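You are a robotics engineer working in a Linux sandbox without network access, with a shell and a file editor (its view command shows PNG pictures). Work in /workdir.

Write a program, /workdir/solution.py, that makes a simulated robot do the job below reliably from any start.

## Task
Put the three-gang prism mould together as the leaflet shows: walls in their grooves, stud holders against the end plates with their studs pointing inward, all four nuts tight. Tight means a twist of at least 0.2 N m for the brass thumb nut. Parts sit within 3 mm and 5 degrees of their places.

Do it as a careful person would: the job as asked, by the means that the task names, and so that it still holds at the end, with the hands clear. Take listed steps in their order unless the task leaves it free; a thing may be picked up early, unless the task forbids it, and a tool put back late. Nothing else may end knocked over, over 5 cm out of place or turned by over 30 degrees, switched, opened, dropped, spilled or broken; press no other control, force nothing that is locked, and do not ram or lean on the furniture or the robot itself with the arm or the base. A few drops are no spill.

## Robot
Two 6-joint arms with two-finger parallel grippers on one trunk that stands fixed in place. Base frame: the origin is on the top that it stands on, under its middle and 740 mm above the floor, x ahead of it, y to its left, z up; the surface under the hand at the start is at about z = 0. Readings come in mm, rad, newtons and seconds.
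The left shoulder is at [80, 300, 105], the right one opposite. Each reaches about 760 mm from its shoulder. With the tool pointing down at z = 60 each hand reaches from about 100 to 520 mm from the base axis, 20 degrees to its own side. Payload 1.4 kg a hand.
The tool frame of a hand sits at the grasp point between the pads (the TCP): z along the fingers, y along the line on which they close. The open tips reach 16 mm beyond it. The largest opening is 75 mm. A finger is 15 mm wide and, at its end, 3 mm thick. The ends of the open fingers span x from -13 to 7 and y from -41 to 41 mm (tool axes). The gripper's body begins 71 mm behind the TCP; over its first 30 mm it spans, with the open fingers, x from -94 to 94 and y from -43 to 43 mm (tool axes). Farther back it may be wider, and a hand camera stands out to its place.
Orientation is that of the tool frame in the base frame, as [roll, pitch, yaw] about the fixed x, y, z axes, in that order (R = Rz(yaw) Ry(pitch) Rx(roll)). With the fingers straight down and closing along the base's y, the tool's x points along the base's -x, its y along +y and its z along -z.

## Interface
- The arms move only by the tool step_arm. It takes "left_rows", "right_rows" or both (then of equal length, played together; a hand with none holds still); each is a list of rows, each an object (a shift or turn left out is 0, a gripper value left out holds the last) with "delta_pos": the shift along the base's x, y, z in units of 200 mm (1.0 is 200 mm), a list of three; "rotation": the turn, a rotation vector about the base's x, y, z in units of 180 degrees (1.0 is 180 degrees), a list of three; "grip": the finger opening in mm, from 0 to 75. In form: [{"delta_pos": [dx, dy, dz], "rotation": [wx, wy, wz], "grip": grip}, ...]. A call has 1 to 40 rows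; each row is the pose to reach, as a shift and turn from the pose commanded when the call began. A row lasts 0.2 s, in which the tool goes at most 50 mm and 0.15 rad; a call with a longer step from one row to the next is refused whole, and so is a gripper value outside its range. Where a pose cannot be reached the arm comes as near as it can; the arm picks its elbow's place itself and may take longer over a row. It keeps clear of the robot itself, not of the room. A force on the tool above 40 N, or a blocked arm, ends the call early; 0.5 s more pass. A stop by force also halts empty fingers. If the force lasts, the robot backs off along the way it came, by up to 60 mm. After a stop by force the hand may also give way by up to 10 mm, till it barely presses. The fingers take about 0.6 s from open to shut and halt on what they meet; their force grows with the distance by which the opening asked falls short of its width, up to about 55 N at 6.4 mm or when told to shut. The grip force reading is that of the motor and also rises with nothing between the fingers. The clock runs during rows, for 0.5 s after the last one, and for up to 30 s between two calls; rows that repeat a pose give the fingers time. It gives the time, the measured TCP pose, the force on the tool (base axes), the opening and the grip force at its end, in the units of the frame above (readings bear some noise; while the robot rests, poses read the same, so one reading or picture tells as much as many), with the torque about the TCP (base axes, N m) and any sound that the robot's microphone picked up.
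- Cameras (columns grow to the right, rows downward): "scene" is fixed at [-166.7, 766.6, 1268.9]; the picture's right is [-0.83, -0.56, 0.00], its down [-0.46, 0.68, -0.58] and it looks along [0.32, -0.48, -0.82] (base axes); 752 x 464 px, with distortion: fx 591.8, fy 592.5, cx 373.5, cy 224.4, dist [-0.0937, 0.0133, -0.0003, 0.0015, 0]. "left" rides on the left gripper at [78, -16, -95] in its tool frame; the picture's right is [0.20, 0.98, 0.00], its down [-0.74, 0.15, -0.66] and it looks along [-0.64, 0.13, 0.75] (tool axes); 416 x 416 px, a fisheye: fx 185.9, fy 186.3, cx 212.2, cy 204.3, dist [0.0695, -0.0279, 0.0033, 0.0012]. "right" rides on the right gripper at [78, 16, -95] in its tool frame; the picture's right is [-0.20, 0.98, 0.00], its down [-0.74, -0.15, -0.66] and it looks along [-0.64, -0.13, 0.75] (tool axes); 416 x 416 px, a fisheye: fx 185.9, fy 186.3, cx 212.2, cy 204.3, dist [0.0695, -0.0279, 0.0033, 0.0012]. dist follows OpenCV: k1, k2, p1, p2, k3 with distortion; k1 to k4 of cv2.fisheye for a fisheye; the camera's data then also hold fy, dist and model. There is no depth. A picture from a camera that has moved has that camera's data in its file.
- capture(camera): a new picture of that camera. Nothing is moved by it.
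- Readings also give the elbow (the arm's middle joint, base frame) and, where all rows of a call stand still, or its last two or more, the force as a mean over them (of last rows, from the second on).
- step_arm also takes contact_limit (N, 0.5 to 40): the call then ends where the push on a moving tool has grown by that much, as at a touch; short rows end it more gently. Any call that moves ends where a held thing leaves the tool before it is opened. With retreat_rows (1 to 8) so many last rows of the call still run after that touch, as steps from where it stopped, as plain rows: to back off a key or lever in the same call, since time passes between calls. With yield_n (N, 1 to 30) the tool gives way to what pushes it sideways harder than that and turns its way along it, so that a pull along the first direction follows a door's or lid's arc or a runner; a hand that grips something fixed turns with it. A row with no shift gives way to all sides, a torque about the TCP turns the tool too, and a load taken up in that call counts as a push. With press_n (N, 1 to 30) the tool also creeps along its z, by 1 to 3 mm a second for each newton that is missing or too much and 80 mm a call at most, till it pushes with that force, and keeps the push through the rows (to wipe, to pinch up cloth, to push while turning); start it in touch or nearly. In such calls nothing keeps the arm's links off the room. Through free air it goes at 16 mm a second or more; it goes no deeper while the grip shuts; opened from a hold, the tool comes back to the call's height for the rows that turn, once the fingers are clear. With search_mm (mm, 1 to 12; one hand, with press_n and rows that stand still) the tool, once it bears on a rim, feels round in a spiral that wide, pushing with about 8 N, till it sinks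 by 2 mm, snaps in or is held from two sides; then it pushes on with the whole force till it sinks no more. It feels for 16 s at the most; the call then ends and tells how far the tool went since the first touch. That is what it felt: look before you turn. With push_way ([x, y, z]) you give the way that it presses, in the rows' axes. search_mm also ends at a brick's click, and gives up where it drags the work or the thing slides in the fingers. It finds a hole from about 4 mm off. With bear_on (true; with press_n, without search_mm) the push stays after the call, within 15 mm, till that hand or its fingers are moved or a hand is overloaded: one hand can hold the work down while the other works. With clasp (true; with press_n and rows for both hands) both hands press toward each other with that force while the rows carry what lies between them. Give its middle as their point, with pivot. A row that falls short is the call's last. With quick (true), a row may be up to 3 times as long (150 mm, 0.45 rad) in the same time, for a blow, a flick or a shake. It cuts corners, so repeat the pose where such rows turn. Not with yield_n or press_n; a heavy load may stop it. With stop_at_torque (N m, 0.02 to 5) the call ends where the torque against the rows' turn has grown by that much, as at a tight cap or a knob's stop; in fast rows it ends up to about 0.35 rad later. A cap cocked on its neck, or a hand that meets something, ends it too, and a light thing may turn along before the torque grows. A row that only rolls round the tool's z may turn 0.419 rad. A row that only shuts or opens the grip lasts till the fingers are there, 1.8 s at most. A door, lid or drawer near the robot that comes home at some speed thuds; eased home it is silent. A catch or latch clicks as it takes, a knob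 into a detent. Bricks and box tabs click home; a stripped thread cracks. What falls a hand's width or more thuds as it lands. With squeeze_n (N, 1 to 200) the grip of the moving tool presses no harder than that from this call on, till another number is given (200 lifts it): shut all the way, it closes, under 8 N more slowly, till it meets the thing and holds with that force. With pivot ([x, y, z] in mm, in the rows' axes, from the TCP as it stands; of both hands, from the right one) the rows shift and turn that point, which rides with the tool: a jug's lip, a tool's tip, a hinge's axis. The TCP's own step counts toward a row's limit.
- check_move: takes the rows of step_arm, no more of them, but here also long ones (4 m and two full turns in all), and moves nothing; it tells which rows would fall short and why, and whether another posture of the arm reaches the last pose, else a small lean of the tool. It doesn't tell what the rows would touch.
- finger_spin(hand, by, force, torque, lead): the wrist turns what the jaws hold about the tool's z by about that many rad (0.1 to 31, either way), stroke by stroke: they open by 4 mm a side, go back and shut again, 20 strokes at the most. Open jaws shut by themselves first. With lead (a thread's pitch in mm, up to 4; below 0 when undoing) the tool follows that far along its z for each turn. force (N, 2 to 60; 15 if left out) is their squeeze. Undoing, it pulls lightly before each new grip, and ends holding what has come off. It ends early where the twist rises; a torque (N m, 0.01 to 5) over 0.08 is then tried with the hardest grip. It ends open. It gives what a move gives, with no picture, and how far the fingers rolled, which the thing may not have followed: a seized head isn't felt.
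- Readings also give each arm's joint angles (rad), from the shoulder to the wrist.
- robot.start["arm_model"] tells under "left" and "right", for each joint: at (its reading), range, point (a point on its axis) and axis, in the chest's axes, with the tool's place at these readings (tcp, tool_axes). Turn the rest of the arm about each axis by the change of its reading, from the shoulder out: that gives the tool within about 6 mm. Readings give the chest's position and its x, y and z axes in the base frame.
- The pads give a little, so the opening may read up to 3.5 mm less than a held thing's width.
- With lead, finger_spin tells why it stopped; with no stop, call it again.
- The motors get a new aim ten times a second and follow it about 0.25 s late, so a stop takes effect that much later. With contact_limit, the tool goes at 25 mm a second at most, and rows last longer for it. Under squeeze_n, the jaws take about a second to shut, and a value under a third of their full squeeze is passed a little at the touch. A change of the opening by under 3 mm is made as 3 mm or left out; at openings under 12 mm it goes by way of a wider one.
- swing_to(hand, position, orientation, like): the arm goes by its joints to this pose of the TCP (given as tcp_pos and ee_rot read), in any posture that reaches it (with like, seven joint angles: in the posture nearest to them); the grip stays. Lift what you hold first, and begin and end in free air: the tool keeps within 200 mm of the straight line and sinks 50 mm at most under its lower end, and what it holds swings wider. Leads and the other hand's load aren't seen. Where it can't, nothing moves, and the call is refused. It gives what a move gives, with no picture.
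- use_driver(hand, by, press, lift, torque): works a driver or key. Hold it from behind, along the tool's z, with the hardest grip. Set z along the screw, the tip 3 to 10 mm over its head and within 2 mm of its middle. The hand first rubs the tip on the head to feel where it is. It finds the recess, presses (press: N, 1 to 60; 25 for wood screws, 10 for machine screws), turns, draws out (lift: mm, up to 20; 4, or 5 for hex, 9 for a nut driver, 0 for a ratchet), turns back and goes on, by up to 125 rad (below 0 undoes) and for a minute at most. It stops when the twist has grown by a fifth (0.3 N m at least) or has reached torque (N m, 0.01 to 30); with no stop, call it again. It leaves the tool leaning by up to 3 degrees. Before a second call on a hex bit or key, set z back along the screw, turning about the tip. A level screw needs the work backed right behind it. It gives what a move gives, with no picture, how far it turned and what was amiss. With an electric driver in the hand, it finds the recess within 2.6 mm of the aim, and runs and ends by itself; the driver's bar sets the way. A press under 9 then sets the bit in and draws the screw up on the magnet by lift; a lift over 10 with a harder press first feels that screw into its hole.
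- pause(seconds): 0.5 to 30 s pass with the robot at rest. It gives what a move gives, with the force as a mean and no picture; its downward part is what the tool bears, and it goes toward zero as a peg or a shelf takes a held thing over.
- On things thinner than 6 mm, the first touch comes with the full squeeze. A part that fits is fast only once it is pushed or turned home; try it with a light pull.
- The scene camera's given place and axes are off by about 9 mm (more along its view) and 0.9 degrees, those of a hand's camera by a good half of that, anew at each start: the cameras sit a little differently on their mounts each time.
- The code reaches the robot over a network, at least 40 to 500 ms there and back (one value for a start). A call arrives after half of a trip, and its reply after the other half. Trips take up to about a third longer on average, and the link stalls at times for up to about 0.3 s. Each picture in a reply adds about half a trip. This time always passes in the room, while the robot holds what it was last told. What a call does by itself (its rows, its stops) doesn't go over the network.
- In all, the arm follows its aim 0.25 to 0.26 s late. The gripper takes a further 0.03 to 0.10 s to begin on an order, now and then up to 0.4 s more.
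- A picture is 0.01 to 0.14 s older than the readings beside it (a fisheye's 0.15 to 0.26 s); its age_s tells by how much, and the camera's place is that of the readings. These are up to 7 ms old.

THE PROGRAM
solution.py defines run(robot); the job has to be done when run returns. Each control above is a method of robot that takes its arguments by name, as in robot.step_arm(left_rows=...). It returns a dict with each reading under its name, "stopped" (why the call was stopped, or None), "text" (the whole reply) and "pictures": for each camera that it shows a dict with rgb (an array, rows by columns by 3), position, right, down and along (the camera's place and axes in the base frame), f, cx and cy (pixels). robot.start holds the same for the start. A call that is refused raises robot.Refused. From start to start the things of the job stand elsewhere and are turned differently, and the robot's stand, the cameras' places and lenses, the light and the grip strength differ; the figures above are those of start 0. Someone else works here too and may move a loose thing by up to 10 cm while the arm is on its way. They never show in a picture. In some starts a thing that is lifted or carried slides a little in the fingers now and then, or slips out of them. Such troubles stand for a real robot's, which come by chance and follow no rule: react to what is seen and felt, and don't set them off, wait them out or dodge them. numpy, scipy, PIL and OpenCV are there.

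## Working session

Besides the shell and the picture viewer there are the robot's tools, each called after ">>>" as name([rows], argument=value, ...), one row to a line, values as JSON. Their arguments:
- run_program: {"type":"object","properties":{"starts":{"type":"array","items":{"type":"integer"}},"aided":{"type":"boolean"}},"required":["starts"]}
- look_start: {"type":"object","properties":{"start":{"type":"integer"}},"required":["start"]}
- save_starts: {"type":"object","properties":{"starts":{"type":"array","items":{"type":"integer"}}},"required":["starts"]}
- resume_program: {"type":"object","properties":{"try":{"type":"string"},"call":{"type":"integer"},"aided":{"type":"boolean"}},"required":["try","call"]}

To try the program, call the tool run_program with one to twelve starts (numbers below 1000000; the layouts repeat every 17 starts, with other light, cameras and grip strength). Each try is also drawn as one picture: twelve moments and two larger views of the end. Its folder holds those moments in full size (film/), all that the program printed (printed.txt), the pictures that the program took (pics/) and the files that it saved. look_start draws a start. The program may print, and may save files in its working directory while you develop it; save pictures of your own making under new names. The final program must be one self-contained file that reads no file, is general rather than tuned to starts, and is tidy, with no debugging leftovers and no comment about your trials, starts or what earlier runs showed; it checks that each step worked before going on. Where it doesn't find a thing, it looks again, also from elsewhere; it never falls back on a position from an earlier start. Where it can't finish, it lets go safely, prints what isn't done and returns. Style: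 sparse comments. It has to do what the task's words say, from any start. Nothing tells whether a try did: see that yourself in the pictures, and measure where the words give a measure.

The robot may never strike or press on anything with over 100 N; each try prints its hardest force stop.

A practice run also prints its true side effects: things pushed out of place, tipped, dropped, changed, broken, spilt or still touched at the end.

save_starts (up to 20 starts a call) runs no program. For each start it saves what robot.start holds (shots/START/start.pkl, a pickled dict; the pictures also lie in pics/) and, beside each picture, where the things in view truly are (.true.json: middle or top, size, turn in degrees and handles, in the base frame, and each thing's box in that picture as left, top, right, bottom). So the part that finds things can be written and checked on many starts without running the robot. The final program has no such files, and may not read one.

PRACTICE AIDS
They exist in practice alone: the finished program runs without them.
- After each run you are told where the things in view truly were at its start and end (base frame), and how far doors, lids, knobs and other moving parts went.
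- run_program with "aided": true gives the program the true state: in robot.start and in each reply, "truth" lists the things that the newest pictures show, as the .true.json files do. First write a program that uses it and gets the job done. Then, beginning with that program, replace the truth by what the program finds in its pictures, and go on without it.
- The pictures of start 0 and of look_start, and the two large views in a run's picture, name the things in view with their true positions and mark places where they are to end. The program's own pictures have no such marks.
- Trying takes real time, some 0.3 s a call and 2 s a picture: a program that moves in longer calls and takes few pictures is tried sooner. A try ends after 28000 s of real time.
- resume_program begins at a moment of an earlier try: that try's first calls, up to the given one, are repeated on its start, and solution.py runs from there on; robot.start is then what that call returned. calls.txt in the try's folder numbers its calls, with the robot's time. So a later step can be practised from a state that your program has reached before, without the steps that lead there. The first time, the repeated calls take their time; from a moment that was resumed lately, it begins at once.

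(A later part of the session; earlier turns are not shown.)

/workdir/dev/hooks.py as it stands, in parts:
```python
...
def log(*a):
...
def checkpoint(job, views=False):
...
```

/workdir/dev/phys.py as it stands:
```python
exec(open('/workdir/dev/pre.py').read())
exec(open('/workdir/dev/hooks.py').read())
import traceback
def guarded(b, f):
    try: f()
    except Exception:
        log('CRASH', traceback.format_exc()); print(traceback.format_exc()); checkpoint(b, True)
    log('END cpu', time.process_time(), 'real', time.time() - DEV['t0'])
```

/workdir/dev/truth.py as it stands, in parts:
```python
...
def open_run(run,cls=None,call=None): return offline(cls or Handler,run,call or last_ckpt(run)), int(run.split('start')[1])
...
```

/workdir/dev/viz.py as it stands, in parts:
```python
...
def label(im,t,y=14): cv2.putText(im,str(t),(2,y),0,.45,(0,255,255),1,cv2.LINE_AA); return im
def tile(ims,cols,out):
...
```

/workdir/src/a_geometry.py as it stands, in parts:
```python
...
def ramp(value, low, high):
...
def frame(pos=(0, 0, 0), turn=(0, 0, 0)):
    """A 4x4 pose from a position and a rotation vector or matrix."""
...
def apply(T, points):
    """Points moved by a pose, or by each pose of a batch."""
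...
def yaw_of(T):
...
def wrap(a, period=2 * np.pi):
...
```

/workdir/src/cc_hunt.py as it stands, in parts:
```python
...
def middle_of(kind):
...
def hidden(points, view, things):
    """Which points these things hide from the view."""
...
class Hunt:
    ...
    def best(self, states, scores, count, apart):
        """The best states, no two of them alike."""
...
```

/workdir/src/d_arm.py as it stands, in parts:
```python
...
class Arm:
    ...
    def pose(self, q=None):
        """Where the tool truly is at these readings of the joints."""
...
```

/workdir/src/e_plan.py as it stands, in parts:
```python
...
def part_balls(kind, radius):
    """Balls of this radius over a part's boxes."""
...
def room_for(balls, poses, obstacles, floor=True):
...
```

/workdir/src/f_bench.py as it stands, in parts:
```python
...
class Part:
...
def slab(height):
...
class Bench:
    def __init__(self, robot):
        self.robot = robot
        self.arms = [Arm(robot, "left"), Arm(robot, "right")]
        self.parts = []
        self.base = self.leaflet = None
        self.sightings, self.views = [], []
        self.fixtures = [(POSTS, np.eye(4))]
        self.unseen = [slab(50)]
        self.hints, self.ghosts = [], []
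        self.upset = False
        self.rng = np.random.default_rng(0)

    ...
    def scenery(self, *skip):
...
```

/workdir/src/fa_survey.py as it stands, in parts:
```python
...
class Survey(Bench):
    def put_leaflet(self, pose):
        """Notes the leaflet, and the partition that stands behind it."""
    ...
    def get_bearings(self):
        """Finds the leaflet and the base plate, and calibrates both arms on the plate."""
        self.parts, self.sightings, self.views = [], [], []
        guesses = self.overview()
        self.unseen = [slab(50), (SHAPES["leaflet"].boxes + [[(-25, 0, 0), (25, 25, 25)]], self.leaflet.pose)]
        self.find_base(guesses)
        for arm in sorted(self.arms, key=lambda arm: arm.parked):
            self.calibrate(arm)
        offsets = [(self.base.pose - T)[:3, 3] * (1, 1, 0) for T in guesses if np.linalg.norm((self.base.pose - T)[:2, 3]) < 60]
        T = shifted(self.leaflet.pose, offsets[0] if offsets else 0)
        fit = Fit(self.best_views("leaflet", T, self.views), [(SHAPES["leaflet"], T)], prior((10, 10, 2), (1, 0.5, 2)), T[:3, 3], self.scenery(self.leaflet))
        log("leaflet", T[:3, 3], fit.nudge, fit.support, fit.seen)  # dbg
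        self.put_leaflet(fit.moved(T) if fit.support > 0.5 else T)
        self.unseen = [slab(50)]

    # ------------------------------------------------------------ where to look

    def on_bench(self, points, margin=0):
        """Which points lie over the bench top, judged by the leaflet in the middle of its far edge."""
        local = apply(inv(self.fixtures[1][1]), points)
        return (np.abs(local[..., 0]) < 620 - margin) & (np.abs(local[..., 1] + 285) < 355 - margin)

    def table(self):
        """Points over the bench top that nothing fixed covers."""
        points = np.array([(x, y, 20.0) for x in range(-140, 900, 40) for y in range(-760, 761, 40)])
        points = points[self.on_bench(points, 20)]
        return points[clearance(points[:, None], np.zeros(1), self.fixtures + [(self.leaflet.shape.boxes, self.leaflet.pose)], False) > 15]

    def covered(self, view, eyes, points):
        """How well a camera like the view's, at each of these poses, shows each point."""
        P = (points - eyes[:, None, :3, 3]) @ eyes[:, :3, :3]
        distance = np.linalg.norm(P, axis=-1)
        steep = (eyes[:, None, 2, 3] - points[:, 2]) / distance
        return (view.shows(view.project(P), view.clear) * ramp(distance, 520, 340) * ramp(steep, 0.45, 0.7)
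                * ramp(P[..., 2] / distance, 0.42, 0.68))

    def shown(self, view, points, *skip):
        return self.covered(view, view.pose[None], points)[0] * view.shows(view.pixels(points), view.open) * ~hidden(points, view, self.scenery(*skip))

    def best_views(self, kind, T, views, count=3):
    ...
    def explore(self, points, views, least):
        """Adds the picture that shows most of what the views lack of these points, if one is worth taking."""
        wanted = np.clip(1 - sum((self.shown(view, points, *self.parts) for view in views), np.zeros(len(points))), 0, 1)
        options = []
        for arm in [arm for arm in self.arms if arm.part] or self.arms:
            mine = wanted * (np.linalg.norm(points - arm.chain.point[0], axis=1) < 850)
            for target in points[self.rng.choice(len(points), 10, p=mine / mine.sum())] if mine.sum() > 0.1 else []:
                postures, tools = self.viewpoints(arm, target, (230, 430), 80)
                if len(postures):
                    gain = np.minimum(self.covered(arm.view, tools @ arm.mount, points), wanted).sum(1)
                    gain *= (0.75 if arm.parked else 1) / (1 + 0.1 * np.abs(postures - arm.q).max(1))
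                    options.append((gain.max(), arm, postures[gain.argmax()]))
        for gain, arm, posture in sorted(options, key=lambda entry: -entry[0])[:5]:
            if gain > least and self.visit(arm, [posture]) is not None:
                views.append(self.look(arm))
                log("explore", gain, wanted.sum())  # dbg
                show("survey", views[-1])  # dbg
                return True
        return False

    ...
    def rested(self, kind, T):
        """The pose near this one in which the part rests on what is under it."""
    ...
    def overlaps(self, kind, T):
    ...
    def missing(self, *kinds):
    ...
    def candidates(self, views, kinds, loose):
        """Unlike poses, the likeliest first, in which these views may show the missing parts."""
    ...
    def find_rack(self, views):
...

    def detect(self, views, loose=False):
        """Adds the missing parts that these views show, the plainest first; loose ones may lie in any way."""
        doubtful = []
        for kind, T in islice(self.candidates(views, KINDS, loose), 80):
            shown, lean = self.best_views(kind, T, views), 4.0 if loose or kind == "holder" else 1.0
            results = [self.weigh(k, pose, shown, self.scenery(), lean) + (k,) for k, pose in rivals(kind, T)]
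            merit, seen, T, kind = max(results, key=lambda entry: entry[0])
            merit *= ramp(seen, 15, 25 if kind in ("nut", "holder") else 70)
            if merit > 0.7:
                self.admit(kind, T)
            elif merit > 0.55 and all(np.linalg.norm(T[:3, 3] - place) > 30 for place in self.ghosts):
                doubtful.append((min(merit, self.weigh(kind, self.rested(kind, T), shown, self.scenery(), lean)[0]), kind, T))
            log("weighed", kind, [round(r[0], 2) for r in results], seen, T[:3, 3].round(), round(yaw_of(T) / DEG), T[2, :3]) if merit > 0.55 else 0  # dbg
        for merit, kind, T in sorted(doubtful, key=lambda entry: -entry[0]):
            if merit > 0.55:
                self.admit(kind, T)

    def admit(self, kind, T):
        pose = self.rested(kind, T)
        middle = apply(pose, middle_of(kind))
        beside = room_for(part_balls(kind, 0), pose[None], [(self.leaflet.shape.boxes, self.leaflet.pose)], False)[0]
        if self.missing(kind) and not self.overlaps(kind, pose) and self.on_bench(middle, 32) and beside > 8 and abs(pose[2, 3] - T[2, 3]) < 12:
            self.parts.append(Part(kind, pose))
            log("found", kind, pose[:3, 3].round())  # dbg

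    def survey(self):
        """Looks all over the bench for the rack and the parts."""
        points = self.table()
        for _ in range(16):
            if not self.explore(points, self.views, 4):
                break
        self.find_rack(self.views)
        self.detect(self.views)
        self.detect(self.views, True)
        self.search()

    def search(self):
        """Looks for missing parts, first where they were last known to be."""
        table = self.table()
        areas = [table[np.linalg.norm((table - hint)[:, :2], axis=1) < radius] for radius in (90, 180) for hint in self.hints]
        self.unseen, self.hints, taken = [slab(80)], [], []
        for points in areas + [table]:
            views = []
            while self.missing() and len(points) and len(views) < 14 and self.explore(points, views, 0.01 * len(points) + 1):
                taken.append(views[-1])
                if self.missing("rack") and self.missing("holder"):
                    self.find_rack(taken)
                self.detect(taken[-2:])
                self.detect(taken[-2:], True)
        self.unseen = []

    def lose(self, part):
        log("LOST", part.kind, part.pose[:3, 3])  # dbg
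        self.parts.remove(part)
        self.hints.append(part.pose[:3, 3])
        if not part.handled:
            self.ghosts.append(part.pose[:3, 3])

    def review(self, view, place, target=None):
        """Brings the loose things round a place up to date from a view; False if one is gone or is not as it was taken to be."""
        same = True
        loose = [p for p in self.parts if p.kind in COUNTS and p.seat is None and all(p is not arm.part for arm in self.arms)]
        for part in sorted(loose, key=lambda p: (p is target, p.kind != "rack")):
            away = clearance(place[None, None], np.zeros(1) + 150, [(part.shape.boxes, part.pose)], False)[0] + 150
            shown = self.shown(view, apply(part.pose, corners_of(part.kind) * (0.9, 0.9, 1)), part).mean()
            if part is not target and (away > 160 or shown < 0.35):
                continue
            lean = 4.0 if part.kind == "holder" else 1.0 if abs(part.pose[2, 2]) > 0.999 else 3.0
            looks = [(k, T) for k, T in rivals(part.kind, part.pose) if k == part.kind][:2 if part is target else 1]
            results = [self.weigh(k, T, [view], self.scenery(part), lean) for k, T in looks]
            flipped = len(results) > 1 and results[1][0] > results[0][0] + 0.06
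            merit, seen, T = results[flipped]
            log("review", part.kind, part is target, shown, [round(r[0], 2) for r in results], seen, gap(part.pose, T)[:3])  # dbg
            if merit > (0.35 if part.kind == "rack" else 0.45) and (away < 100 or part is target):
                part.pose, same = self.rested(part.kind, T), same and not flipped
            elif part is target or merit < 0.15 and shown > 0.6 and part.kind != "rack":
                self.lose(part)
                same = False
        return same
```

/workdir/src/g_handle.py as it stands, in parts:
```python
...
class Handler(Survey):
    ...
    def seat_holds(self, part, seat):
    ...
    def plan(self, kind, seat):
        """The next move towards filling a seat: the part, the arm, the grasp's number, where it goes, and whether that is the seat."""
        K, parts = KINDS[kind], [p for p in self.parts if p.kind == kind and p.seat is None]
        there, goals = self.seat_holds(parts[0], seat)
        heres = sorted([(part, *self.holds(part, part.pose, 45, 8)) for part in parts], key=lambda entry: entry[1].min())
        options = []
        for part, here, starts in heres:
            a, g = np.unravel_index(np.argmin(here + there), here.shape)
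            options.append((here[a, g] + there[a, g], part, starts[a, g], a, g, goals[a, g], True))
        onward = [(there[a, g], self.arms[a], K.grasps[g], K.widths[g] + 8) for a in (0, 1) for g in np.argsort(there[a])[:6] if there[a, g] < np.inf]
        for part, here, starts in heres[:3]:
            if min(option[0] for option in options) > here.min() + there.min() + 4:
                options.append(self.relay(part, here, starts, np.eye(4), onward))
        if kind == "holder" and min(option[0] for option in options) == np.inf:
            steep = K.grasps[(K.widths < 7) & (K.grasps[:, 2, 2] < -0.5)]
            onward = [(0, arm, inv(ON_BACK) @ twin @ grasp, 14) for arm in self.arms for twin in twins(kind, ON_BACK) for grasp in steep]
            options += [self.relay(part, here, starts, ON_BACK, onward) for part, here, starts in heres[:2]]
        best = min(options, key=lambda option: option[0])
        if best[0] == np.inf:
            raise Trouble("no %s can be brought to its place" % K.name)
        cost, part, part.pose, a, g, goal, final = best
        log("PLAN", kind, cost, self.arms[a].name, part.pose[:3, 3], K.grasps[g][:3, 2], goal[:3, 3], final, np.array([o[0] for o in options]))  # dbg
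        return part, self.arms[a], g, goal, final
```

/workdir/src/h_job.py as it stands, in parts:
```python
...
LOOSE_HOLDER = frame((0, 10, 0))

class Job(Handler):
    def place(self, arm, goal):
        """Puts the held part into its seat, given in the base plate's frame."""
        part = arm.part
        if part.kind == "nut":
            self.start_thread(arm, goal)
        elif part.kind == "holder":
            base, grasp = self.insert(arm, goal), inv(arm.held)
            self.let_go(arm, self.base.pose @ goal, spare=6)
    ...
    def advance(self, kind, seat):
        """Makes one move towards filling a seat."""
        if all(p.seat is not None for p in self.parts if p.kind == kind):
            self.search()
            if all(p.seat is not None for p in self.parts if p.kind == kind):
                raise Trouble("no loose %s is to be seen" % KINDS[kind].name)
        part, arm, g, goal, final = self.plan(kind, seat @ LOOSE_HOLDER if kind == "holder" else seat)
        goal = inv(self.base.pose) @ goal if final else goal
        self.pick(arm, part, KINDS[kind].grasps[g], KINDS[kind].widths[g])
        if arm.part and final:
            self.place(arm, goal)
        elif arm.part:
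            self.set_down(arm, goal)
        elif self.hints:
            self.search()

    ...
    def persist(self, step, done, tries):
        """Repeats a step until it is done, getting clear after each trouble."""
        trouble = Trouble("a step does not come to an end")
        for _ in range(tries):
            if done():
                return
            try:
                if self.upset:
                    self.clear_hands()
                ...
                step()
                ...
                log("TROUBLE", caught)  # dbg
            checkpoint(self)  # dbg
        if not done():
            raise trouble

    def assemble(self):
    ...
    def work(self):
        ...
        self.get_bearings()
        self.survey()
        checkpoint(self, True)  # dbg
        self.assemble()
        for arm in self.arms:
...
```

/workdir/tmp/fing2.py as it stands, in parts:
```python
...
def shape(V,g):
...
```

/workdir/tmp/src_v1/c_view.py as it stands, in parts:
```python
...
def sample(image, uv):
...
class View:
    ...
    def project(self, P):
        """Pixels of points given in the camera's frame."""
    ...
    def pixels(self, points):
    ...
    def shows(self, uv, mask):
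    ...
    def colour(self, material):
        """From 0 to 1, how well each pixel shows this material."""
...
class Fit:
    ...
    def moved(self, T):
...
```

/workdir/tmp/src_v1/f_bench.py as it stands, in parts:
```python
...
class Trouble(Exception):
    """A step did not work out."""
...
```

```bash
cd /workdir; sed -i 's/results\[flipped\]/results[int(flipped)]/' src/fa_survey.py; grep -v "route\|adjust\|CHECK" runs/029_start36/log.txt | cut -c1-160 | head -90
```

```text
[2 3s] mount left [ 1.84  0.18 -0.62] 0.95
[5 8s] mount right [-3.96 -5.49  7.27] 0.99
[9 14s] leaflet [(0.67, 614.0, -116.0), (0.51, 631.0, -263.0), (0.51, 604.0, 24.0), (0.24, 838.0, 383.0)]
[9 14s] base [(0.84, 382.0, -28.0), (0.84, 382.0, -28.0), (0.44, 410.0, -4.0), (0.4, 615.0, -46.0)]
[13 22s] base [(0.95, 116, 342.0, -36.0, -20.0), (0.6, 132, 358.0, -63.0, 41.0), (0.35, 119, 353.0, -60.0, -11.0), (0.95, 117, 342.0, -36.0, -20.0), (0.95, 116,
[29 61s] error right [ -0.84 -11.27 -16.06 -25.29  -6.28 -23.44   1.14   3.47   9.4   16.31] [-0.   -0.01  2.16] [371.26 -27.17] 85.29
[48 106s] error left [ -0.92  -9.82 -25.25  23.37  36.67 -62.65   0.82   4.46   6.03   6.04] [ 2.26 -1.78 -0.75] [366.92 -22.97] 85.71
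[48 106s] leaflet [ 599.11 -110.87  137.44] [-2.99 -0.84 -2.04  0.01 -0.01  0.01] 1.00 103.68
[51 115s] explore 61.54 223.60
[53 118s] explore 38.49 131.66
[56 126s] explore 31.83 91.57
[59 133s] explore 6.84 43.55
[61 138s] explore 5.74 33.45
[64 146s] explore 5.89 27.30
[67 156s] explore 4.68 19.35
[67 156s] rack [0.17, 0.19, 0.21, 0.23, 0.23, 0.32, 0.32, 0.45]
[67 156s] found nut [216.  26.   0.]
[67 156s] weighed nut [0.78] 144.81 [216.  26.   2.] 61 [-0. -0.  1.]
[67 156s] found nut [178. -33.   0.]
[67 156s] weighed nut [0.88] 130.85 [178. -33.   3.] 33 [-0. -0.  1.]
[67 156s] found nut [ 203. -115.    0.]
[67 156s] weighed nut [0.79] 139.05 [ 203. -115.    2.] 97 [-0.  0.  1.]
[67 156s] found bar [ 314. -444.    0.]
[67 156s] weighed bar [0.93] 124.09 [ 314. -444.    1.] -13 [0.01 0.   1.  ]
[67 156s] found wall [509. 277.   0.]
[67 156s] weighed wall [0.82, 0.36, 0.45] 210.37 [509. 277.  -0.] 41 [-0. -0.  1.]
[67 156s] found nut [117.  84.   0.]
[67 156s] weighed nut [0.81] 101.26 [117.  84.   1.] -121 [ 0. -0.  1.]
[67 156s] found wall [310. 241.   0.]
[67 156s] weighed wall [0.82, 0.42, 0.35] 197.82 [310. 241.   1.] -91 [0. 0. 1.]
[67 156s] found wall [377. 228.   0.]
[67 156s] weighed wall [0.8, 0.42, 0.39] 190.82 [377. 228.   1.] -87 [-0.  0.  1.]
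[67 156s] found wall [240. 244.   0.]
[67 156s] weighed wall [0.79, 0.3, 0.35] 158.10 [240. 244.   1.] -70 [-0.    0.01  1.  ]
[67 156s] found bar [ 420. -275.    0.]
[67 156s] weighed bar [0.82] 115.19 [ 420. -275.   -0.] 97 [ 0. -0.  1.]
[67 156s] found holder [ 322. -349.    8.]
[67 156s] weighed holder [0.8, 0.43] 62.30 [ 322. -349.    8.] -10 [-0.01  0.01  1.  ]
[67 156s] found end [328. 389.   0.]
[67 156s] weighed end [0.54, 0.81, 0.65] 165.38 [327. 389.   0.] 166 [ 0.01 -0.01  1.  ]
[67 156s] weighed holder [0.62, 0.38] 95.20 [ 264. -274.    8.] 165 [0.01 0.01 1.  ]
[67 156s] found holder [ 252. -336.    8.]
[67 156s] weighed holder [0.5, 0.74] 116.24 [ 252. -336.    7.] 170 [0.02 0.01 1.  ]
[67 156s] found holder [ 275. -218.    8.]
[67 156s] weighed holder [0.42, 0.71] 119.09 [ 275. -219.    6.] 173 [-0.01  0.06  1.  ]
[67 156s] weighed holder [0.35, 0.62] 94.52 [ 266. -277.    5.] 174 [-0.02  0.02  1.  ]
[67 156s] weighed holder [0.51, 0.59] 167.41 [ 346. -230.    7.] -7 [ 0.03 -0.04  1.  ]
[67 156s] weighed holder [0.64, 0.43] 82.45 [ 265. -275.    7.] 171 [-0.01  0.01  1.  ]
[67 156s] weighed holder [0.63, 0.55] 94.90 [ 336. -288.    7.] 175 [-0.02  0.03  1.  ]
[67 156s] weighed holder [0.55, 0.6] 91.97 [ 333. -284.    9.] 167 [0.03 0.   1.  ]
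[67 156s] found holder [ 336. -288.    8.]
[67 156s] found holder [ 265. -277.    8.]
[67 156s] found holder [ 346. -229.    8.]
[67 156s] weighed wall [0.73, 0.49, 0.27] 102.47 [481. -21.  41.] -84 [-0.01 -0.72 -0.7 ]
[69 189s] explore 85.48 419.00
[71 197s] explore 70.24 326.32
[74 210s] explore 60.61 247.61
[74 210s] weighed end [0.55, 0.61, 0.25] 83.63 [366.  76.  43.] -7 [-0.11 -0.99 -0.09]
[74 210s] weighed end [0.36, 0.23, 0.55] 82.09 [366.  74.  36.] -5 [-0.  -1.  -0.1]
[76 220s] explore 25.49 152.96
[76 220s] weighed end [0.52, 0.6, 0.26] 85.90 [364.  73.  33.] -2 [ 0.11 -0.99 -0.09]
[76 220s] found end [364.  73.  31.]
[76 220s] TROUBLE no end plate can be brought to its place
[77 226s]   reach [ 0.22 -0.38  1.76 -0.55 -0.33  0.15]
[77 226s] TROUBLE no end plate can be brought to its place
[78 228s]   reach [-0.68  1.19  0.98 -0.08 -0.01  0.05]
[78 228s] TROUBLE no end plate can be brought to its place
[79 229s]   reach [-0.05  0.25  0.36 -0.08 -0.06  0.11]
[79 229s] TROUBLE no end plate can be brought to its place
[80 231s]   reach [-0.01 -0.17 -0.81 -0.22 -0.13 -0.02]
[80 231s] TROUBLE no end plate can be brought to its place
[81 232s]   reach [-0.68  0.95  1.58 -0.53 -0.32  0.08]
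[81 232s] TROUBLE no end plate can be brought to its place
[82 234s]   reach [ 0.   -0.87 -1.08  0.12  0.18  0.01]
[82 234s] TROUBLE no end plate can be brought to its place
[83 235s]   reach [ 0.37 -0.27 -0.99  0.22  0.06  0.05]
[83 235s] TROUBLE no end plate can be brought to its place
[84 237s]   reach [ 0.9  -0.57 -1.26  0.52  0.26  0.05]
[84 237s] TROUBLE no end plate can be brought to its place
[85 238s]   reach [ 0.48 -0.51 -1.33  0.46  0.26 -0.03]
[85 238s] TROUBLE no end plate can be brought to its place
[86 240s]   reach [ 0.96 -0.55 -1.17  0.39  0.27  0.17]
[86 240s] TROUBLE no end plate can be brought to its place
[87 242s]   reach [-0.01 -0.5  -0.82  0.4   0.24 -0.11]
[87 242s] TROUBLE no end plate can be brought to its place
[87 242s] CRASH Traceback (most recent call last):
  File "<string>", line 5, in guarded
  File "/workdir/src/h_job.py", line 213, in work
    self.assemble()
    ~~~~~~~~~~~~~^^
```

```bash
cd /workdir; ls runs/029_start36/dbg | grep jpg | tr '\n' ' '; python3 dev/sheet.py 029_start36 4 0.5 survey
```

```text
0009_first.jpg 0013_first.jpg 0015_calib.jpg 0017_calib.jpg 0019_calib.jpg 0021_calib.jpg 0023_calib.jpg 0025_calib.jpg 0029_calib.jpg 0032_calib.jpg 0034_calib.jpg 0036_calib.jpg 0038_calib.jpg 0040_calib.jpg 0043_calib.jpg 0045_calib.jpg 0048_calib.jpg 0051_survey.jpg 0053_survey.jpg 0056_survey.jpg 0059_survey.jpg 0061_survey.jpg 0064_survey.jpg 0067_survey.jpg 0069_survey.jpg 0071_survey.jpg 0074_survey.jpg 0076_survey.jpg Traceback (most recent call last):
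  File "/workdir/dev/sheet.py", line 10, in <module>
    h=max(i.shape[0] for i in ims); w=max(i.shape[1] for i in ims)
ValueError: max() iterable argument is empty
```

View /workdir/tmp/a.png

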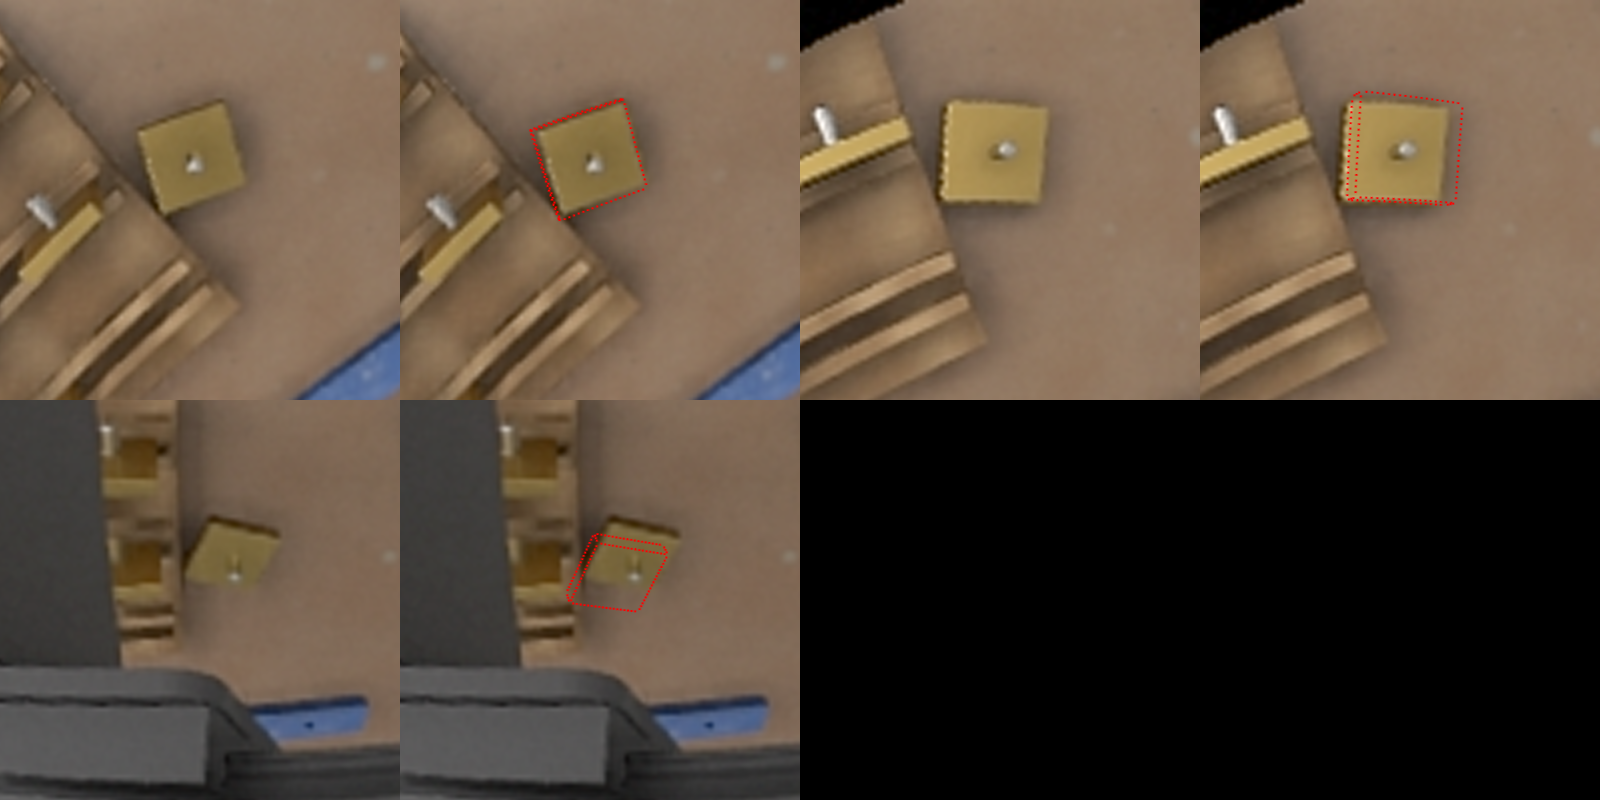

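```bash
cd /workdir; cat dev/sheet.py | head -8; python3 dev/sheet.py 029_start36 4 0.45 '*survey*'
```

```text
import sys,glob,cv2,numpy as np
# usage: sheet.py run cols scale pattern...   (crop with CROP=y0,y1,x0,x1)
import os
run,cols,sc=sys.argv[1],int(sys.argv[2]),float(sys.argv[3]); fs=[]
for p in sys.argv[4:]: fs+=sorted(glob.glob(f'/workdir/runs/{run}/dbg/{p}*.jpg'))
y0,y1,x0,x1=map(int,os.environ.get('CROP','0,600,0,832').split(','))
ims=[]
for f in fs:
11
```

View /workdir/tmp/a.png

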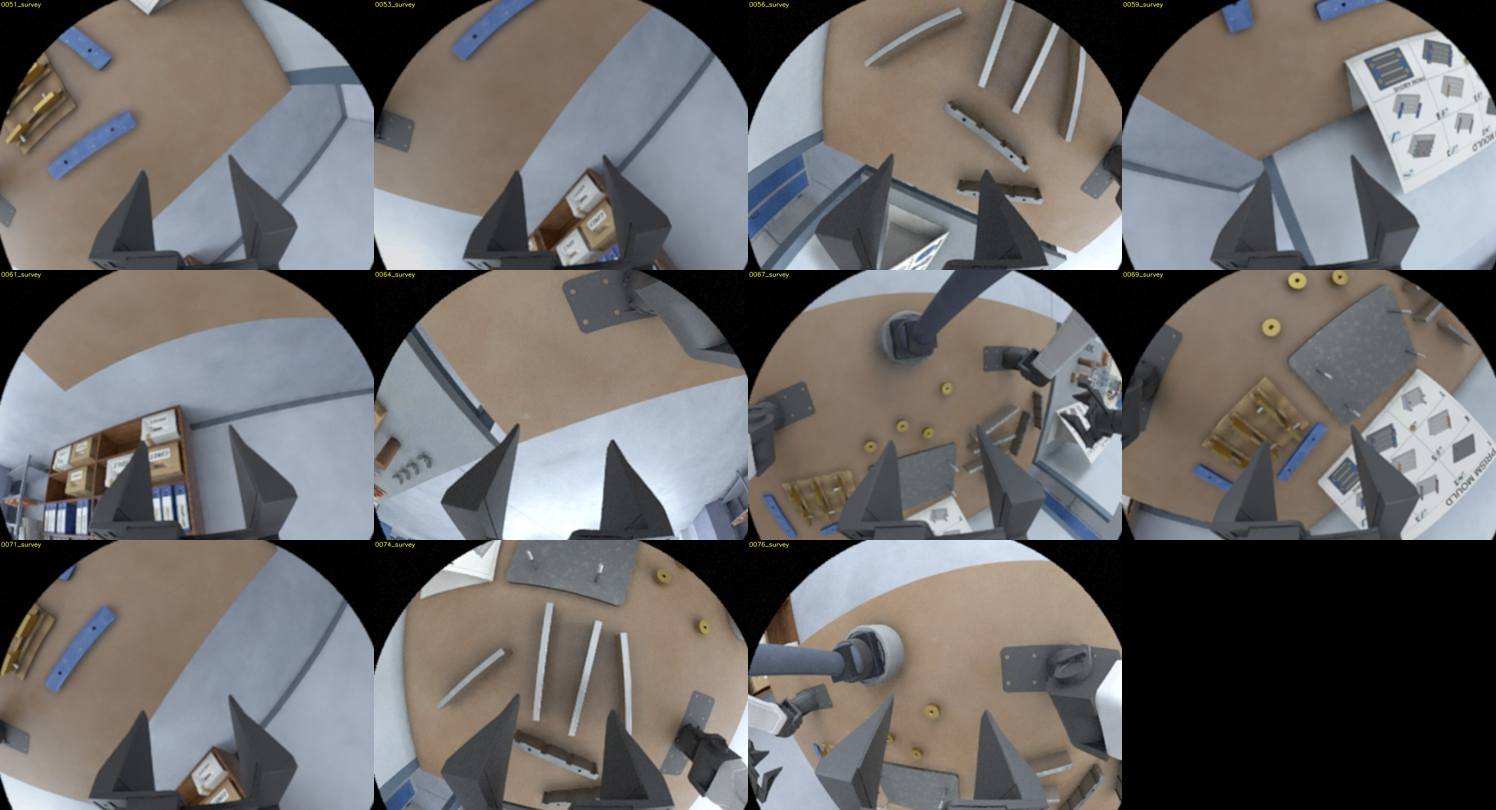

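```bash
cd /workdir; cat > tmp/t6.py <<'E'
exec(open('/workdir/dev/phys.py').read()); exec(open('/workdir/dev/truth.py').read())
ims=[]
for run in sys.argv[1:]:
    b,s=open_run(run,Job); views=[v for v in b.views if v.fisheye]
    u,w=np.meshgrid(np.arange(-850,850,3.4),np.arange(200,-850,-3.4)); F=b.fixtures[1][1]
    P=apply(F,np.c_[u.ravel(),w.ravel(),0*u.ravel()]); acc=np.zeros((len(P),3)); W=np.zeros(len(P))
    for v in views:
        C=apply(inv(v.pose),P); uv=v.project(C); d=np.linalg.norm(C,axis=1); k=v.shows(uv,v.open)*(C[:,2]>0)*(300/d)**6
        acc+=k[:,None]*sample(v.image,uv); W+=k
    im=(acc/(W[:,None]+1e-9)).reshape(u.shape+(3,))[...,::-1].astype(np.uint8).copy()
    px=lambda x,y:(int((x+850)/3.4),int((200-y)/3.4))
    cv2.rectangle(im,px(-620,70),px(620,-640),(0,0,255),1)
    for p in (b.base.pose[:3,3],np.zeros(3)): cv2.circle(im,px(*apply(inv(F),p)[:2]),3,(0,255,0),-1)
    ims.append(label(im,run)); print(run,apply(inv(F),b.base.pose[:3,3]),wrap(yaw_of(F)-yaw_of(b.base.pose),np.pi)/DEG)
tile(ims,3,'tmp/a.png')
E
python3 tmp/t6.py 027_start30 028_start20 028_start29 028_start31 029_start34 029_start36
```

```text
027_start30 [  42.91 -203.54    0.  ] -3.695857484039715
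028_start20 [  27.41 -217.67    0.  ] -7.499576492661095
028_start29 [  -9.39 -194.24    0.  ] -1.3487561892782538
028_start31 [ -52.31 -258.77    0.  ] 2.497120007647385
029_start34 [ -31.47 -206.91    0.  ] 5.424673960639314
029_start36 [-109.82 -219.89    0.  ] 9.663008629839617
```

View /workdir/tmp/a.png

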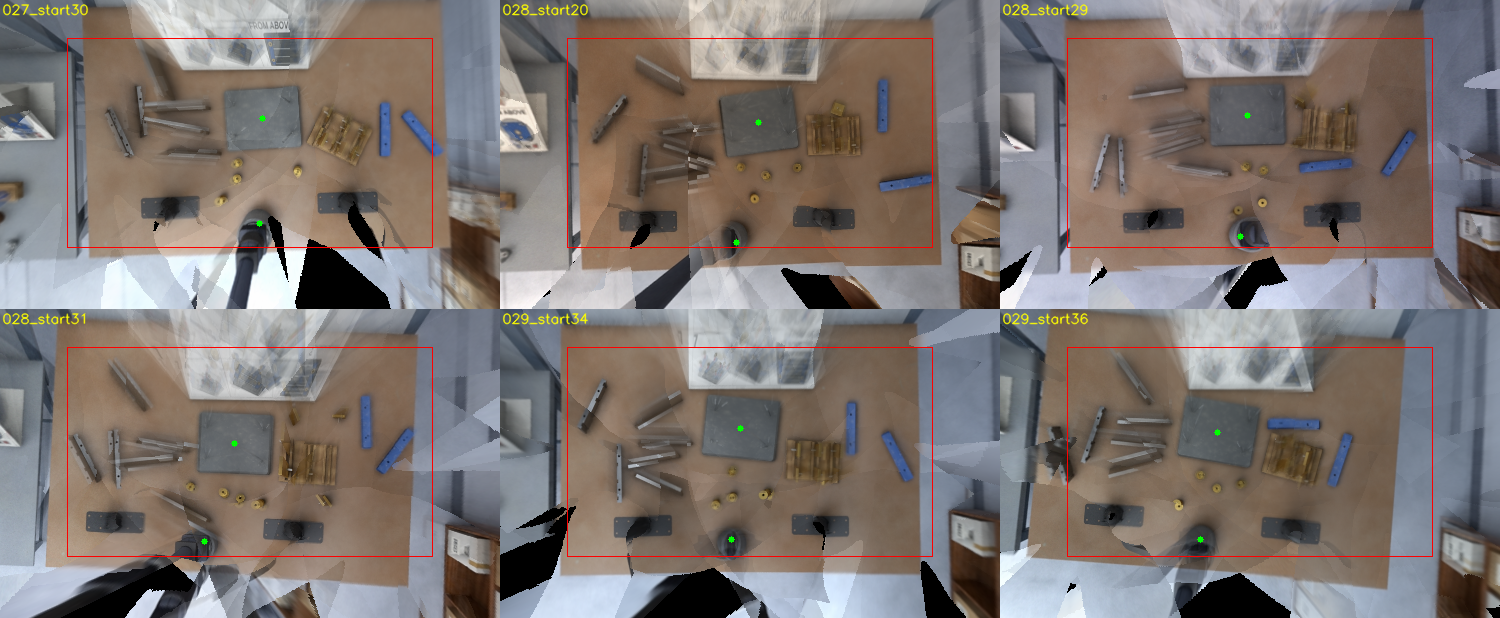

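```bash
cd /workdir; python3 - <<'E'
p='src/fa_survey.py'; s=open(p).read()
old=s[s.index("    def on_bench(self"):s.index("    def table(self):")]
s=s.replace(old,'''    def find_edges(self, views):
        """Notes the bench top's frame and how far it reaches to the sides and the front, from where the views show its colour."""
        grid = np.array([(x, y, 0.0) for x in range(-840, 841, 12) for y in range(-560, 301, 12)])
        middle = self.fixtures[1][1] @ frame((0, -300, 0))
        votes, weights = np.full(len(grid), 0.001), np.full(len(grid), 0.005)
        for view in views:
            P = apply(inv(view.pose) @ middle, grid)
            uv = view.project(P)
            weight = view.shows(uv, view.open) * (P[:, 2] > 0) * (300 / np.linalg.norm(P, axis=1)) ** 4
            votes += weight * (1 - 2 * np.maximum(sample(view.colour("steel"), uv), sample(view.colour("blue"), uv)))
            weights += weight
        options = []
        for yaw in np.arange(-12, 13) * DEG:
            x, y, _ = (grid @ rot(Z * yaw)).T
            sums = [np.bincount((out[band] / 12).astype(int), (votes / weights)[band]).cumsum() for out, band in (
                (-x, (x < 0) & (abs(y) < 280)), (x, (x > 0) & (abs(y) < 280)), (-y, (y < 0) & (abs(x) < 480)))]
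            options.append((sum(s.max() for s in sums), yaw, [12 * s.argmax() + 12 for s in sums]))
        _, yaw, (left, right, front) = max(options)
        self.top = middle @ frame(turn=Z * yaw), np.array([(-max(left, 450), -max(front, 300)), (max(right, 450), 370)])
        log("bench", yaw / DEG, left, right, front)  # dbg

    def on_bench(self, points, margin=0):
        local, (low, high) = apply(inv(self.top[0]), points)[..., :2], self.top[1]
        return ((local > low + margin) & (local < high - margin)).all(-1)

''')
s=s.replace('''    def covered(self, view, eyes, points):
        """How well a camera like the view's, at each of these poses, shows each point."""''','''    def covered(self, view, eyes, points, mask):
        """How well a camera like the view's, at each of these poses, shows each point within a mask."""''')
s=s.replace("view.shows(view.project(P), view.clear) * ramp(distance","view.shows(view.project(P), mask) * ramp(distance")
s=s.replace('''        return self.covered(view, view.pose[None], points)[0] * view.shows(view.pixels(points), view.open) * ~hidden(points, view, self.scenery(*skip))
''','''        return self.covered(view, view.pose[None], points, view.open)[0] * ~hidden(points, view, self.scenery(*skip))
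''')
s=s.replace('''        """Adds the picture that shows most of what the views lack of these points, if one is worth taking."""
        wanted = np.clip(1 - sum((self.shown(view, points, *self.parts) for view in views), np.zeros(len(points))), 0, 1)
''','''        """Adds the picture that does most to show each of these points twice with its surroundings, if one is worth taking."""
        inner = lambda mask: cv2.erode(mask, cv2.getStructuringElement(cv2.MORPH_ELLIPSE, (31, 31)))
        shown = [self.covered(view, view.pose[None], points, inner(view.open))[0] for view in views]
        wanted = np.clip(1 - 0.65 * sum(shown, np.zeros(len(points))), 0, 1)
''')
s=s.replace("gain = np.minimum(self.covered(arm.view, tools @ arm.mount, points), wanted).sum(1)","gain = np.minimum(0.65 * self.covered(arm.view, tools @ arm.mount, points, inner(arm.view.clear)), wanted).sum(1)")
old=s[s.index("    def admit(self"):s.index("    def lose(self")]
s=s.replace(old,'''    def admit(self, kind, T):
        """Adds a part at the resting pose near this one, if it can be there."""
        pose = self.rested(kind, T)
        middle = apply(pose, middle_of(kind))
        beside = room_for(part_balls(kind, 0), pose[None], [(self.leaflet.shape.boxes, self.leaflet.pose)], False)[0]
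        on_plate = (np.abs(apply(inv(self.base.pose), middle)[:2]) < (145, 120)).all()
        expected = COLOURS[kind] != "steel" or not on_plate or any(np.linalg.norm(hint - middle) < 150 for hint in self.hints)
        if expected and self.missing(kind) and not self.overlaps(kind, pose) and self.on_bench(middle, 12) and beside > 3 and abs(pose[2, 3] - T[2, 3]) < 12:
            self.parts.append(Part(kind, pose))
            log("found", kind, pose[:3, 3].round())  # dbg

    def survey(self, views):
        """Looks all over the bench for the rack and the parts."""
        self.unseen = [slab(50)]
        for _ in range(20):
            self.find_edges(views)
            if not self.explore(self.table(), views, 3.5):
                break
        if self.missing("rack"):
            self.find_rack(views)
        self.detect(views)
        self.detect(views, True)
        self.search()

    def search(self):
        """Looks for missing parts, first where they were last known to be."""
        table = self.table()
        areas = [table[np.linalg.norm((table - hint)[:, :2], axis=1) < radius] for radius in (90, 180) for hint in self.hints]
        self.unseen, taken = [slab(80)], []
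        for points in areas + [table]:
            views = []
            while self.missing() and len(points) and len(views) < 20 and self.explore(points, views, 0.006 * len(points) + 0.7):
                taken.append(views[-1])
                if self.missing("rack") and self.missing("holder"):
                    self.find_rack(taken)
                self.detect(taken, fresh=1)
                self.detect(taken, True, fresh=1)
        self.unseen, self.hints = [], []

''')
s=s.replace('''    def detect(self, views, loose=False):
        """Adds the missing parts that these views show, the plainest first; loose ones may lie in any way."""
        doubtful = []
        for kind, T in islice(self.candidates(views, KINDS, loose), 80):''','''    def detect(self, views, loose=False, fresh=0):
        """Adds the missing parts that these views, or the last so many, show, the plainest first; loose ones may lie in any way."""
        doubtful = []
        for kind, T in islice(self.candidates(views[-fresh:], KINDS, loose), 20 if fresh else 80):''')
s=s.replace('''        self.put_leaflet(fit.moved(T) if fit.support > 0.5 else T)
        self.unseen = [slab(50)]
''','''        self.put_leaflet(fit.moved(T) if fit.support > 0.5 else T)
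''')
open(p,'w').write(s)
p='src/f_bench.py'; s=open(p).read()
s=s.replace("self.base = self.leaflet = None","self.base = self.leaflet = self.top = None")
open(p,'w').write(s)
p='src/g_handle.py'; s=open(p).read()
s=s.replace('''        if best[0] == np.inf:
            raise Trouble("no %s can be brought to its place" % K.name)
''','''        if best[0] == np.inf:
            return None
''')
s=s.replace('''        there, goals = self.seat_holds(parts[0], seat)
''','''        if not parts:
            return None
        there, goals = self.seat_holds(parts[0], seat)
''')
open(p,'w').write(s)
p='src/h_job.py'; s=open(p).read()
old=s[s.index("        if all(p.seat is not None for p in self.parts if p.kind == kind):\n            self.search()"):s.index("        goal = inv(self.base.pose) @ goal if final")]
s=s.replace(old,'''        seat = seat @ LOOSE_HOLDER if kind == "holder" else seat
        move = self.plan(kind, seat)
        for _ in range(2):
            if not move:
                self.parts = [p for p in self.parts if p.kind not in KINDS or p.seat is not None]
                self.survey([])
                move = self.plan(kind, seat)
        if not move:
            raise Stuck("there is no %s in sight that can be brought to its place" % KINDS[kind].name)
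        part, arm, g, goal, final = move
''')
s=s.replace("self.survey()\n","self.survey(self.views[:])\n")
s=s.replace('''class Job(Handler):''','''class Stuck(Exception):
    """The job cannot go on."""


class Job(Handler):''')
s=s.replace('''        if not done():
            raise trouble
''','''        if not done():
            raise Stuck(trouble)
''')
s=s.replace("        checkpoint(self, True)  # dbg\n","        checkpoint(self)  # dbg\n")
open(p,'w').write(s)
E
cat > tmp/t6.py <<'E'
exec(open('/workdir/dev/phys.py').read()); exec(open('/workdir/dev/truth.py').read())
for run in sys.argv[1:]:
    b,s=open_run(run,Job); views=[v for v in b.views if v.fisheye]
    t=time.time(); b.find_edges(views[:16]); b.find_edges(views); print(time.time()-t)
E
python3 tmp/t6.py 027_start30 028_start20 028_start29 028_start31 029_start34 029_start36 | paste - - -
```

```text
bench 11.00 228 636 672	bench 1.00 552 660 168	0.28426480293273926
bench 8.00 420 600 252	bench 2.00 576 636 396	0.2292940616607666
bench 1.00 552 576 204	bench 2.00 624 600 396	0.20252585411071777
bench -12.00 528 540 288	bench -1.00 672 552 372	0.19519948959350586
bench 1.00 516 564 204	bench 2.00 636 564 384	0.18289470672607422
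bench -4.00 708 480 372	bench -1.00 720 492 384	0.18646693229675293
```

```bash
cd /workdir; sed -i 's/            self.find_edges(views)/            self.find_edges(self.views + views)/' src/fa_survey.py; sed -i 's/abs(y) < 280/abs(y) < 320/g; s/range(-560, 301, 12)/range(-560, 441, 12)/' src/fa_survey.py; python3 tmp/t6.py 027_start30 028_start20 028_start29 028_start31 029_start34 029_start36 | paste - - -
```

```text
bench 12.00 372 660 684	bench 1.00 552 660 168	0.31975412368774414
bench 5.00 444 612 252	bench 1.00 576 636 396	0.26248645782470703
bench 0.00 12 588 204	bench 3.00 624 600 396	0.2615234851837158
bench -12.00 600 540 288	bench -2.00 672 552 228	0.24047160148620605
bench 0.00 528 564 204	bench 0.00 648 576 384	0.23180437088012695
bench -9.00 708 492 360	bench -4.00 720 492 396	0.2042229175567627
```

>>> run_program(starts=[34,36])

```text
start 34: the program ran to its end; ended at 270 s after 102 calls; force stops 0; side effects: gang end is still touched; picture: runs/030_start34/film.png
truly, at the start (base frame, mm): studded base plate middle [385.0, -34.0, 34.0], turned -96.0 degrees; grooved end plate middle [460.0, 462.0, 20.0], turned 65.0 degrees; grooved end plate middle [245.0, 380.0, 20.0], turned -90.0 degrees; mould wall middle [199.0, 246.0, 20.0], turned -115.0 degrees; mould wall middle [278.0, 263.0, 20.0], turned -80.0 degrees; mould wall middle [338.0, 222.0, 20.0], turned -91.0 degrees; mould wall middle [442.0, 245.0, 20.0], turned 120.0 degrees; brass stud holder middle [244.0, -222.0, 28.0], turned -93.0 degrees; brass stud holder middle [241.0, -282.0, 28.0], turned -93.0 degrees; brass stud holder middle [238.0, -342.0, 28.0], turned -93.0 degrees; brass stud holder middle [316.0, -211.0, 28.0], turned 87.0 degrees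; brass stud holder middle [313.0, -271.0, 28.0], turned 87.0 degrees; brass stud holder middle [310.0, -331.0, 28.0], turned 87.0 degrees; blue clamp bar middle [388.0, -407.0, 5.0], turned -91.0 degrees; blue clamp bar middle [295.0, -561.0, 5.0], turned 117.0 degrees; brass thumb nut middle [138.0, 49.0, 8.0], turned 83.0 degrees
truly, at the end (base frame, mm): studded base plate middle [385.0, -34.0, 34.0], turned -96.0 degrees; grooved end plate middle [396.0, 59.0, 106.0], turned 85.0 degrees; grooved end plate middle [245.0, 380.0, 20.0], turned -90.0 degrees; mould wall middle [199.0, 246.0, 20.0], turned -115.0 degrees; mould wall middle [278.0, 263.0, 20.0], turned -80.0 degrees; mould wall middle [338.0, 222.0, 20.0], turned -91.0 degrees; mould wall middle [442.0, 245.0, 20.0], turned 120.0 degrees; brass stud holder middle [244.0, -222.0, 28.0], turned -93.0 degrees; brass stud holder middle [241.0, -282.0, 28.0], turned -93.0 degrees; brass stud holder middle [238.0, -342.0, 28.0], turned -93.0 degrees; brass stud holder middle [316.0, -211.0, 28.0], turned 87.0 degrees; brass stud holder middle [313.0, -271.0, 28.0], turned 87.0 degrees; brass stud holder middle [310.0, -331.0, 28.0], turned 87.0 degrees; blue clamp bar middle [388.0, -407.0, 5.0], turned -91.0 degrees; blue clamp bar middle [295.0, -561.0, 5.0], turned 117.0 degrees; brass thumb nut middle [138.0, 49.0, 8.0], turned 83.0 degrees
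Traceback (most recent call last):
  File "<string>", line 5, in guarded
  File "/workdir/src/h_job.py", line 222, in work
    self.assemble()
    ~~~~~~~~~~~~~^^
  File "/workdir/src/h_job.py", line 212, in assemble
    self.persist(lambda: self.advance(kind, seat), lambda: self.occupant(kind, seat), 12)
    ~~~~~~~~~~~~^^^^^^^^^^^^^^^^^^^^^^^^^^^^^^^^^^^^^^^^^^^^^^^^^^^^^^^^^^^^^^^^^^^^^^^^^
  File "/workdir/src/h_job.py", line 201, in persist
    step()
    ~~~~^^
  File "/workdir/src/h_job.py", line 212, in <lambda>
    self.persist(lambda: self.advance(kind, seat), lambda: self.occupant(kind, seat), 12)
                         ~~~~~~~~~~~~^^^^^^^^^^^^
  File "/workdir/src/h_job.py", line 164, in advance
    self.place(arm, goal)
    ~~~~~~~~~~^^^^^^^^^^^
  File "/workdir/src/h_job.py", line 24, in place
    self.insert(arm, goal)
    ~~~~~~~~~~~^^^^^^^^^^^
  File "/workdir/src/g_handle.py", line 187, in insert
    base, d = self.line_up(arm, seat, K.depth)
              ~~~~~~~~~~~~^^^^^^^^^^^^^^^^^^^^
  File "/workdir/src/g_handle.py", line 154, in line_up
    base, d = self.offset(arm, seat)
              ~~~~~~~~~~~^^^^^^^^^^^
  File "/workdir/src/g_handle.py", line 145, in offset
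    base = self.sight_mould(arm, view, base, slack)
  File "/workdir/src/g_handle.py", line 122, in sight_mould
    support, seen = fitted(start, slack * ARM_SLACK, 3)
                    ~~~~~~^^^^^^^^^^^^^^^^^^^^^^^^^^^^^
  File "/workdir/src/g_handle.py", line 116, in fitted
    fit = Fit([view], [(p.shape, base @ inv(self.base.pose) @ p.pose) for p in mould], spread, tool[:3, 3], others, seek)
TypeError: _init() takes from 5 to 6 positional arguments but 7 were given

start 36: the program ran to its end; ended at 225 s after 88 calls; force stops 0; side effects: gang end is still touched; picture: runs/030_start36/film.png
truly, at the start (base frame, mm): studded base plate middle [366.0, -28.0, 34.0], turned -95.0 degrees; grooved end plate middle [260.0, 481.0, 20.0], turned 111.0 degrees; grooved end plate middle [332.0, 383.0, 20.0], turned 76.0 degrees; mould wall middle [242.0, 239.0, 20.0], turned -71.0 degrees; mould wall middle [312.0, 236.0, 20.0], turned -91.0 degrees; mould wall middle [379.0, 222.0, 20.0], turned -88.0 degrees; mould wall middle [512.0, 271.0, 20.0], turned 41.0 degrees; brass stud holder middle [270.0, -226.0, 28.0], turned -100.0 degrees; brass stud holder middle [259.0, -285.0, 28.0], turned -100.0 degrees; brass stud holder middle [248.0, -344.0, 28.0], turned -100.0 degrees; brass stud holder middle [343.0, -225.0, 28.0], turned 80.0 degrees; brass stud holder middle [333.0, -284.0, 28.0], turned 80.0 degrees; brass stud holder middle [322.0, -343.0, 28.0], turned 80.0 degrees; blue clamp bar middle [312.0, -446.0, 5.0], turned 76.0 degrees; blue clamp bar middle [416.0, -279.0, 5.0], turned 6.0 degrees; brass thumb nut middle [117.0, 81.0, 8.0], turned -120.0 degrees
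truly, at the end (base frame, mm): studded base plate middle [366.0, -28.0, 34.0], turned -95.0 degrees; grooved end plate middle [375.0, 63.0, 108.0], turned 86.0 degrees; grooved end plate middle [332.0, 383.0, 20.0], turned 76.0 degrees; mould wall middle [242.0, 239.0, 20.0], turned -71.0 degrees; mould wall middle [312.0, 236.0, 20.0], turned -91.0 degrees; mould wall middle [379.0, 222.0, 20.0], turned -88.0 degrees; mould wall middle [512.0, 271.0, 20.0], turned 41.0 degrees; brass stud holder middle [270.0, -226.0, 28.0], turned -100.0 degrees; brass stud holder middle [259.0, -285.0, 28.0], turned -100.0 degrees; brass stud holder middle [248.0, -344.0, 28.0], turned -100.0 degrees; brass stud holder middle [343.0, -225.0, 28.0], turned 80.0 degrees; brass stud holder middle [333.0, -284.0, 28.0], turned 80.0 degrees; brass stud holder middle [322.0, -343.0, 28.0], turned 80.0 degrees; blue clamp bar middle [312.0, -446.0, 5.0], turned 76.0 degrees; blue clamp bar middle [416.0, -279.0, 5.0], turned 6.0 degrees; brass thumb nut middle [117.0, 81.0, 8.0], turned -120.0 degrees
Traceback (most recent call last):
  File "<string>", line 5, in guarded
  File "/workdir/src/h_job.py", line 222, in work
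    self.assemble()
    ~~~~~~~~~~~~~^^
  File "/workdir/src/h_job.py", line 212, in assemble
    self.persist(lambda: self.advance(kind, seat), lambda: self.occupant(kind, seat), 12)
    ~~~~~~~~~~~~^^^^^^^^^^^^^^^^^^^^^^^^^^^^^^^^^^^^^^^^^^^^^^^^^^^^^^^^^^^^^^^^^^^^^^^^^
  File "/workdir/src/h_job.py", line 201, in persist
    step()
    ~~~~^^
  File "/workdir/src/h_job.py", line 212, in <lambda>
    self.persist(lambda: self.advance(kind, seat), lambda: self.occupant(kind, seat), 12)
                         ~~~~~~~~~~~~^^^^^^^^^^^^
  File "/workdir/src/h_job.py", line 164, in advance
    self.place(arm, goal)
    ~~~~~~~~~~^^^^^^^^^^^
  File "/workdir/src/h_job.py", line 24, in place
    self.insert(arm, goal)
    ~~~~~~~~~~~^^^^^^^^^^^
  File "/workdir/src/g_handle.py", line 187, in insert
    base, d = self.line_up(arm, seat, K.depth)
              ~~~~~~~~~~~~^^^^^^^^^^^^^^^^^^^^
  File "/workdir/src/g_handle.py", line 154, in line_up
    base, d = self.offset(arm, seat)
              ~~~~~~~~~~~^^^^^^^^^^^
  File "/workdir/src/g_handle.py", line 145, in offset
    base = self.sight_mould(arm, view, base, slack)
  File "/workdir/src/g_handle.py", line 122, in sight_mould
    support, seen = fitted(start, slack * ARM_SLACK, 3)
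                    ~~~~~~^^^^^^^^^^^^^^^^^^^^^^^^^^^^^
  File "/workdir/src/g_handle.py", line 116, in fitted
    fit = Fit([view], [(p.shape, base @ inv(self.base.pose) @ p.pose) for p in mould], spread, tool[:3, 3], others, seek)
TypeError: _init() takes from 5 to 6 positional arguments but 7 were given
```

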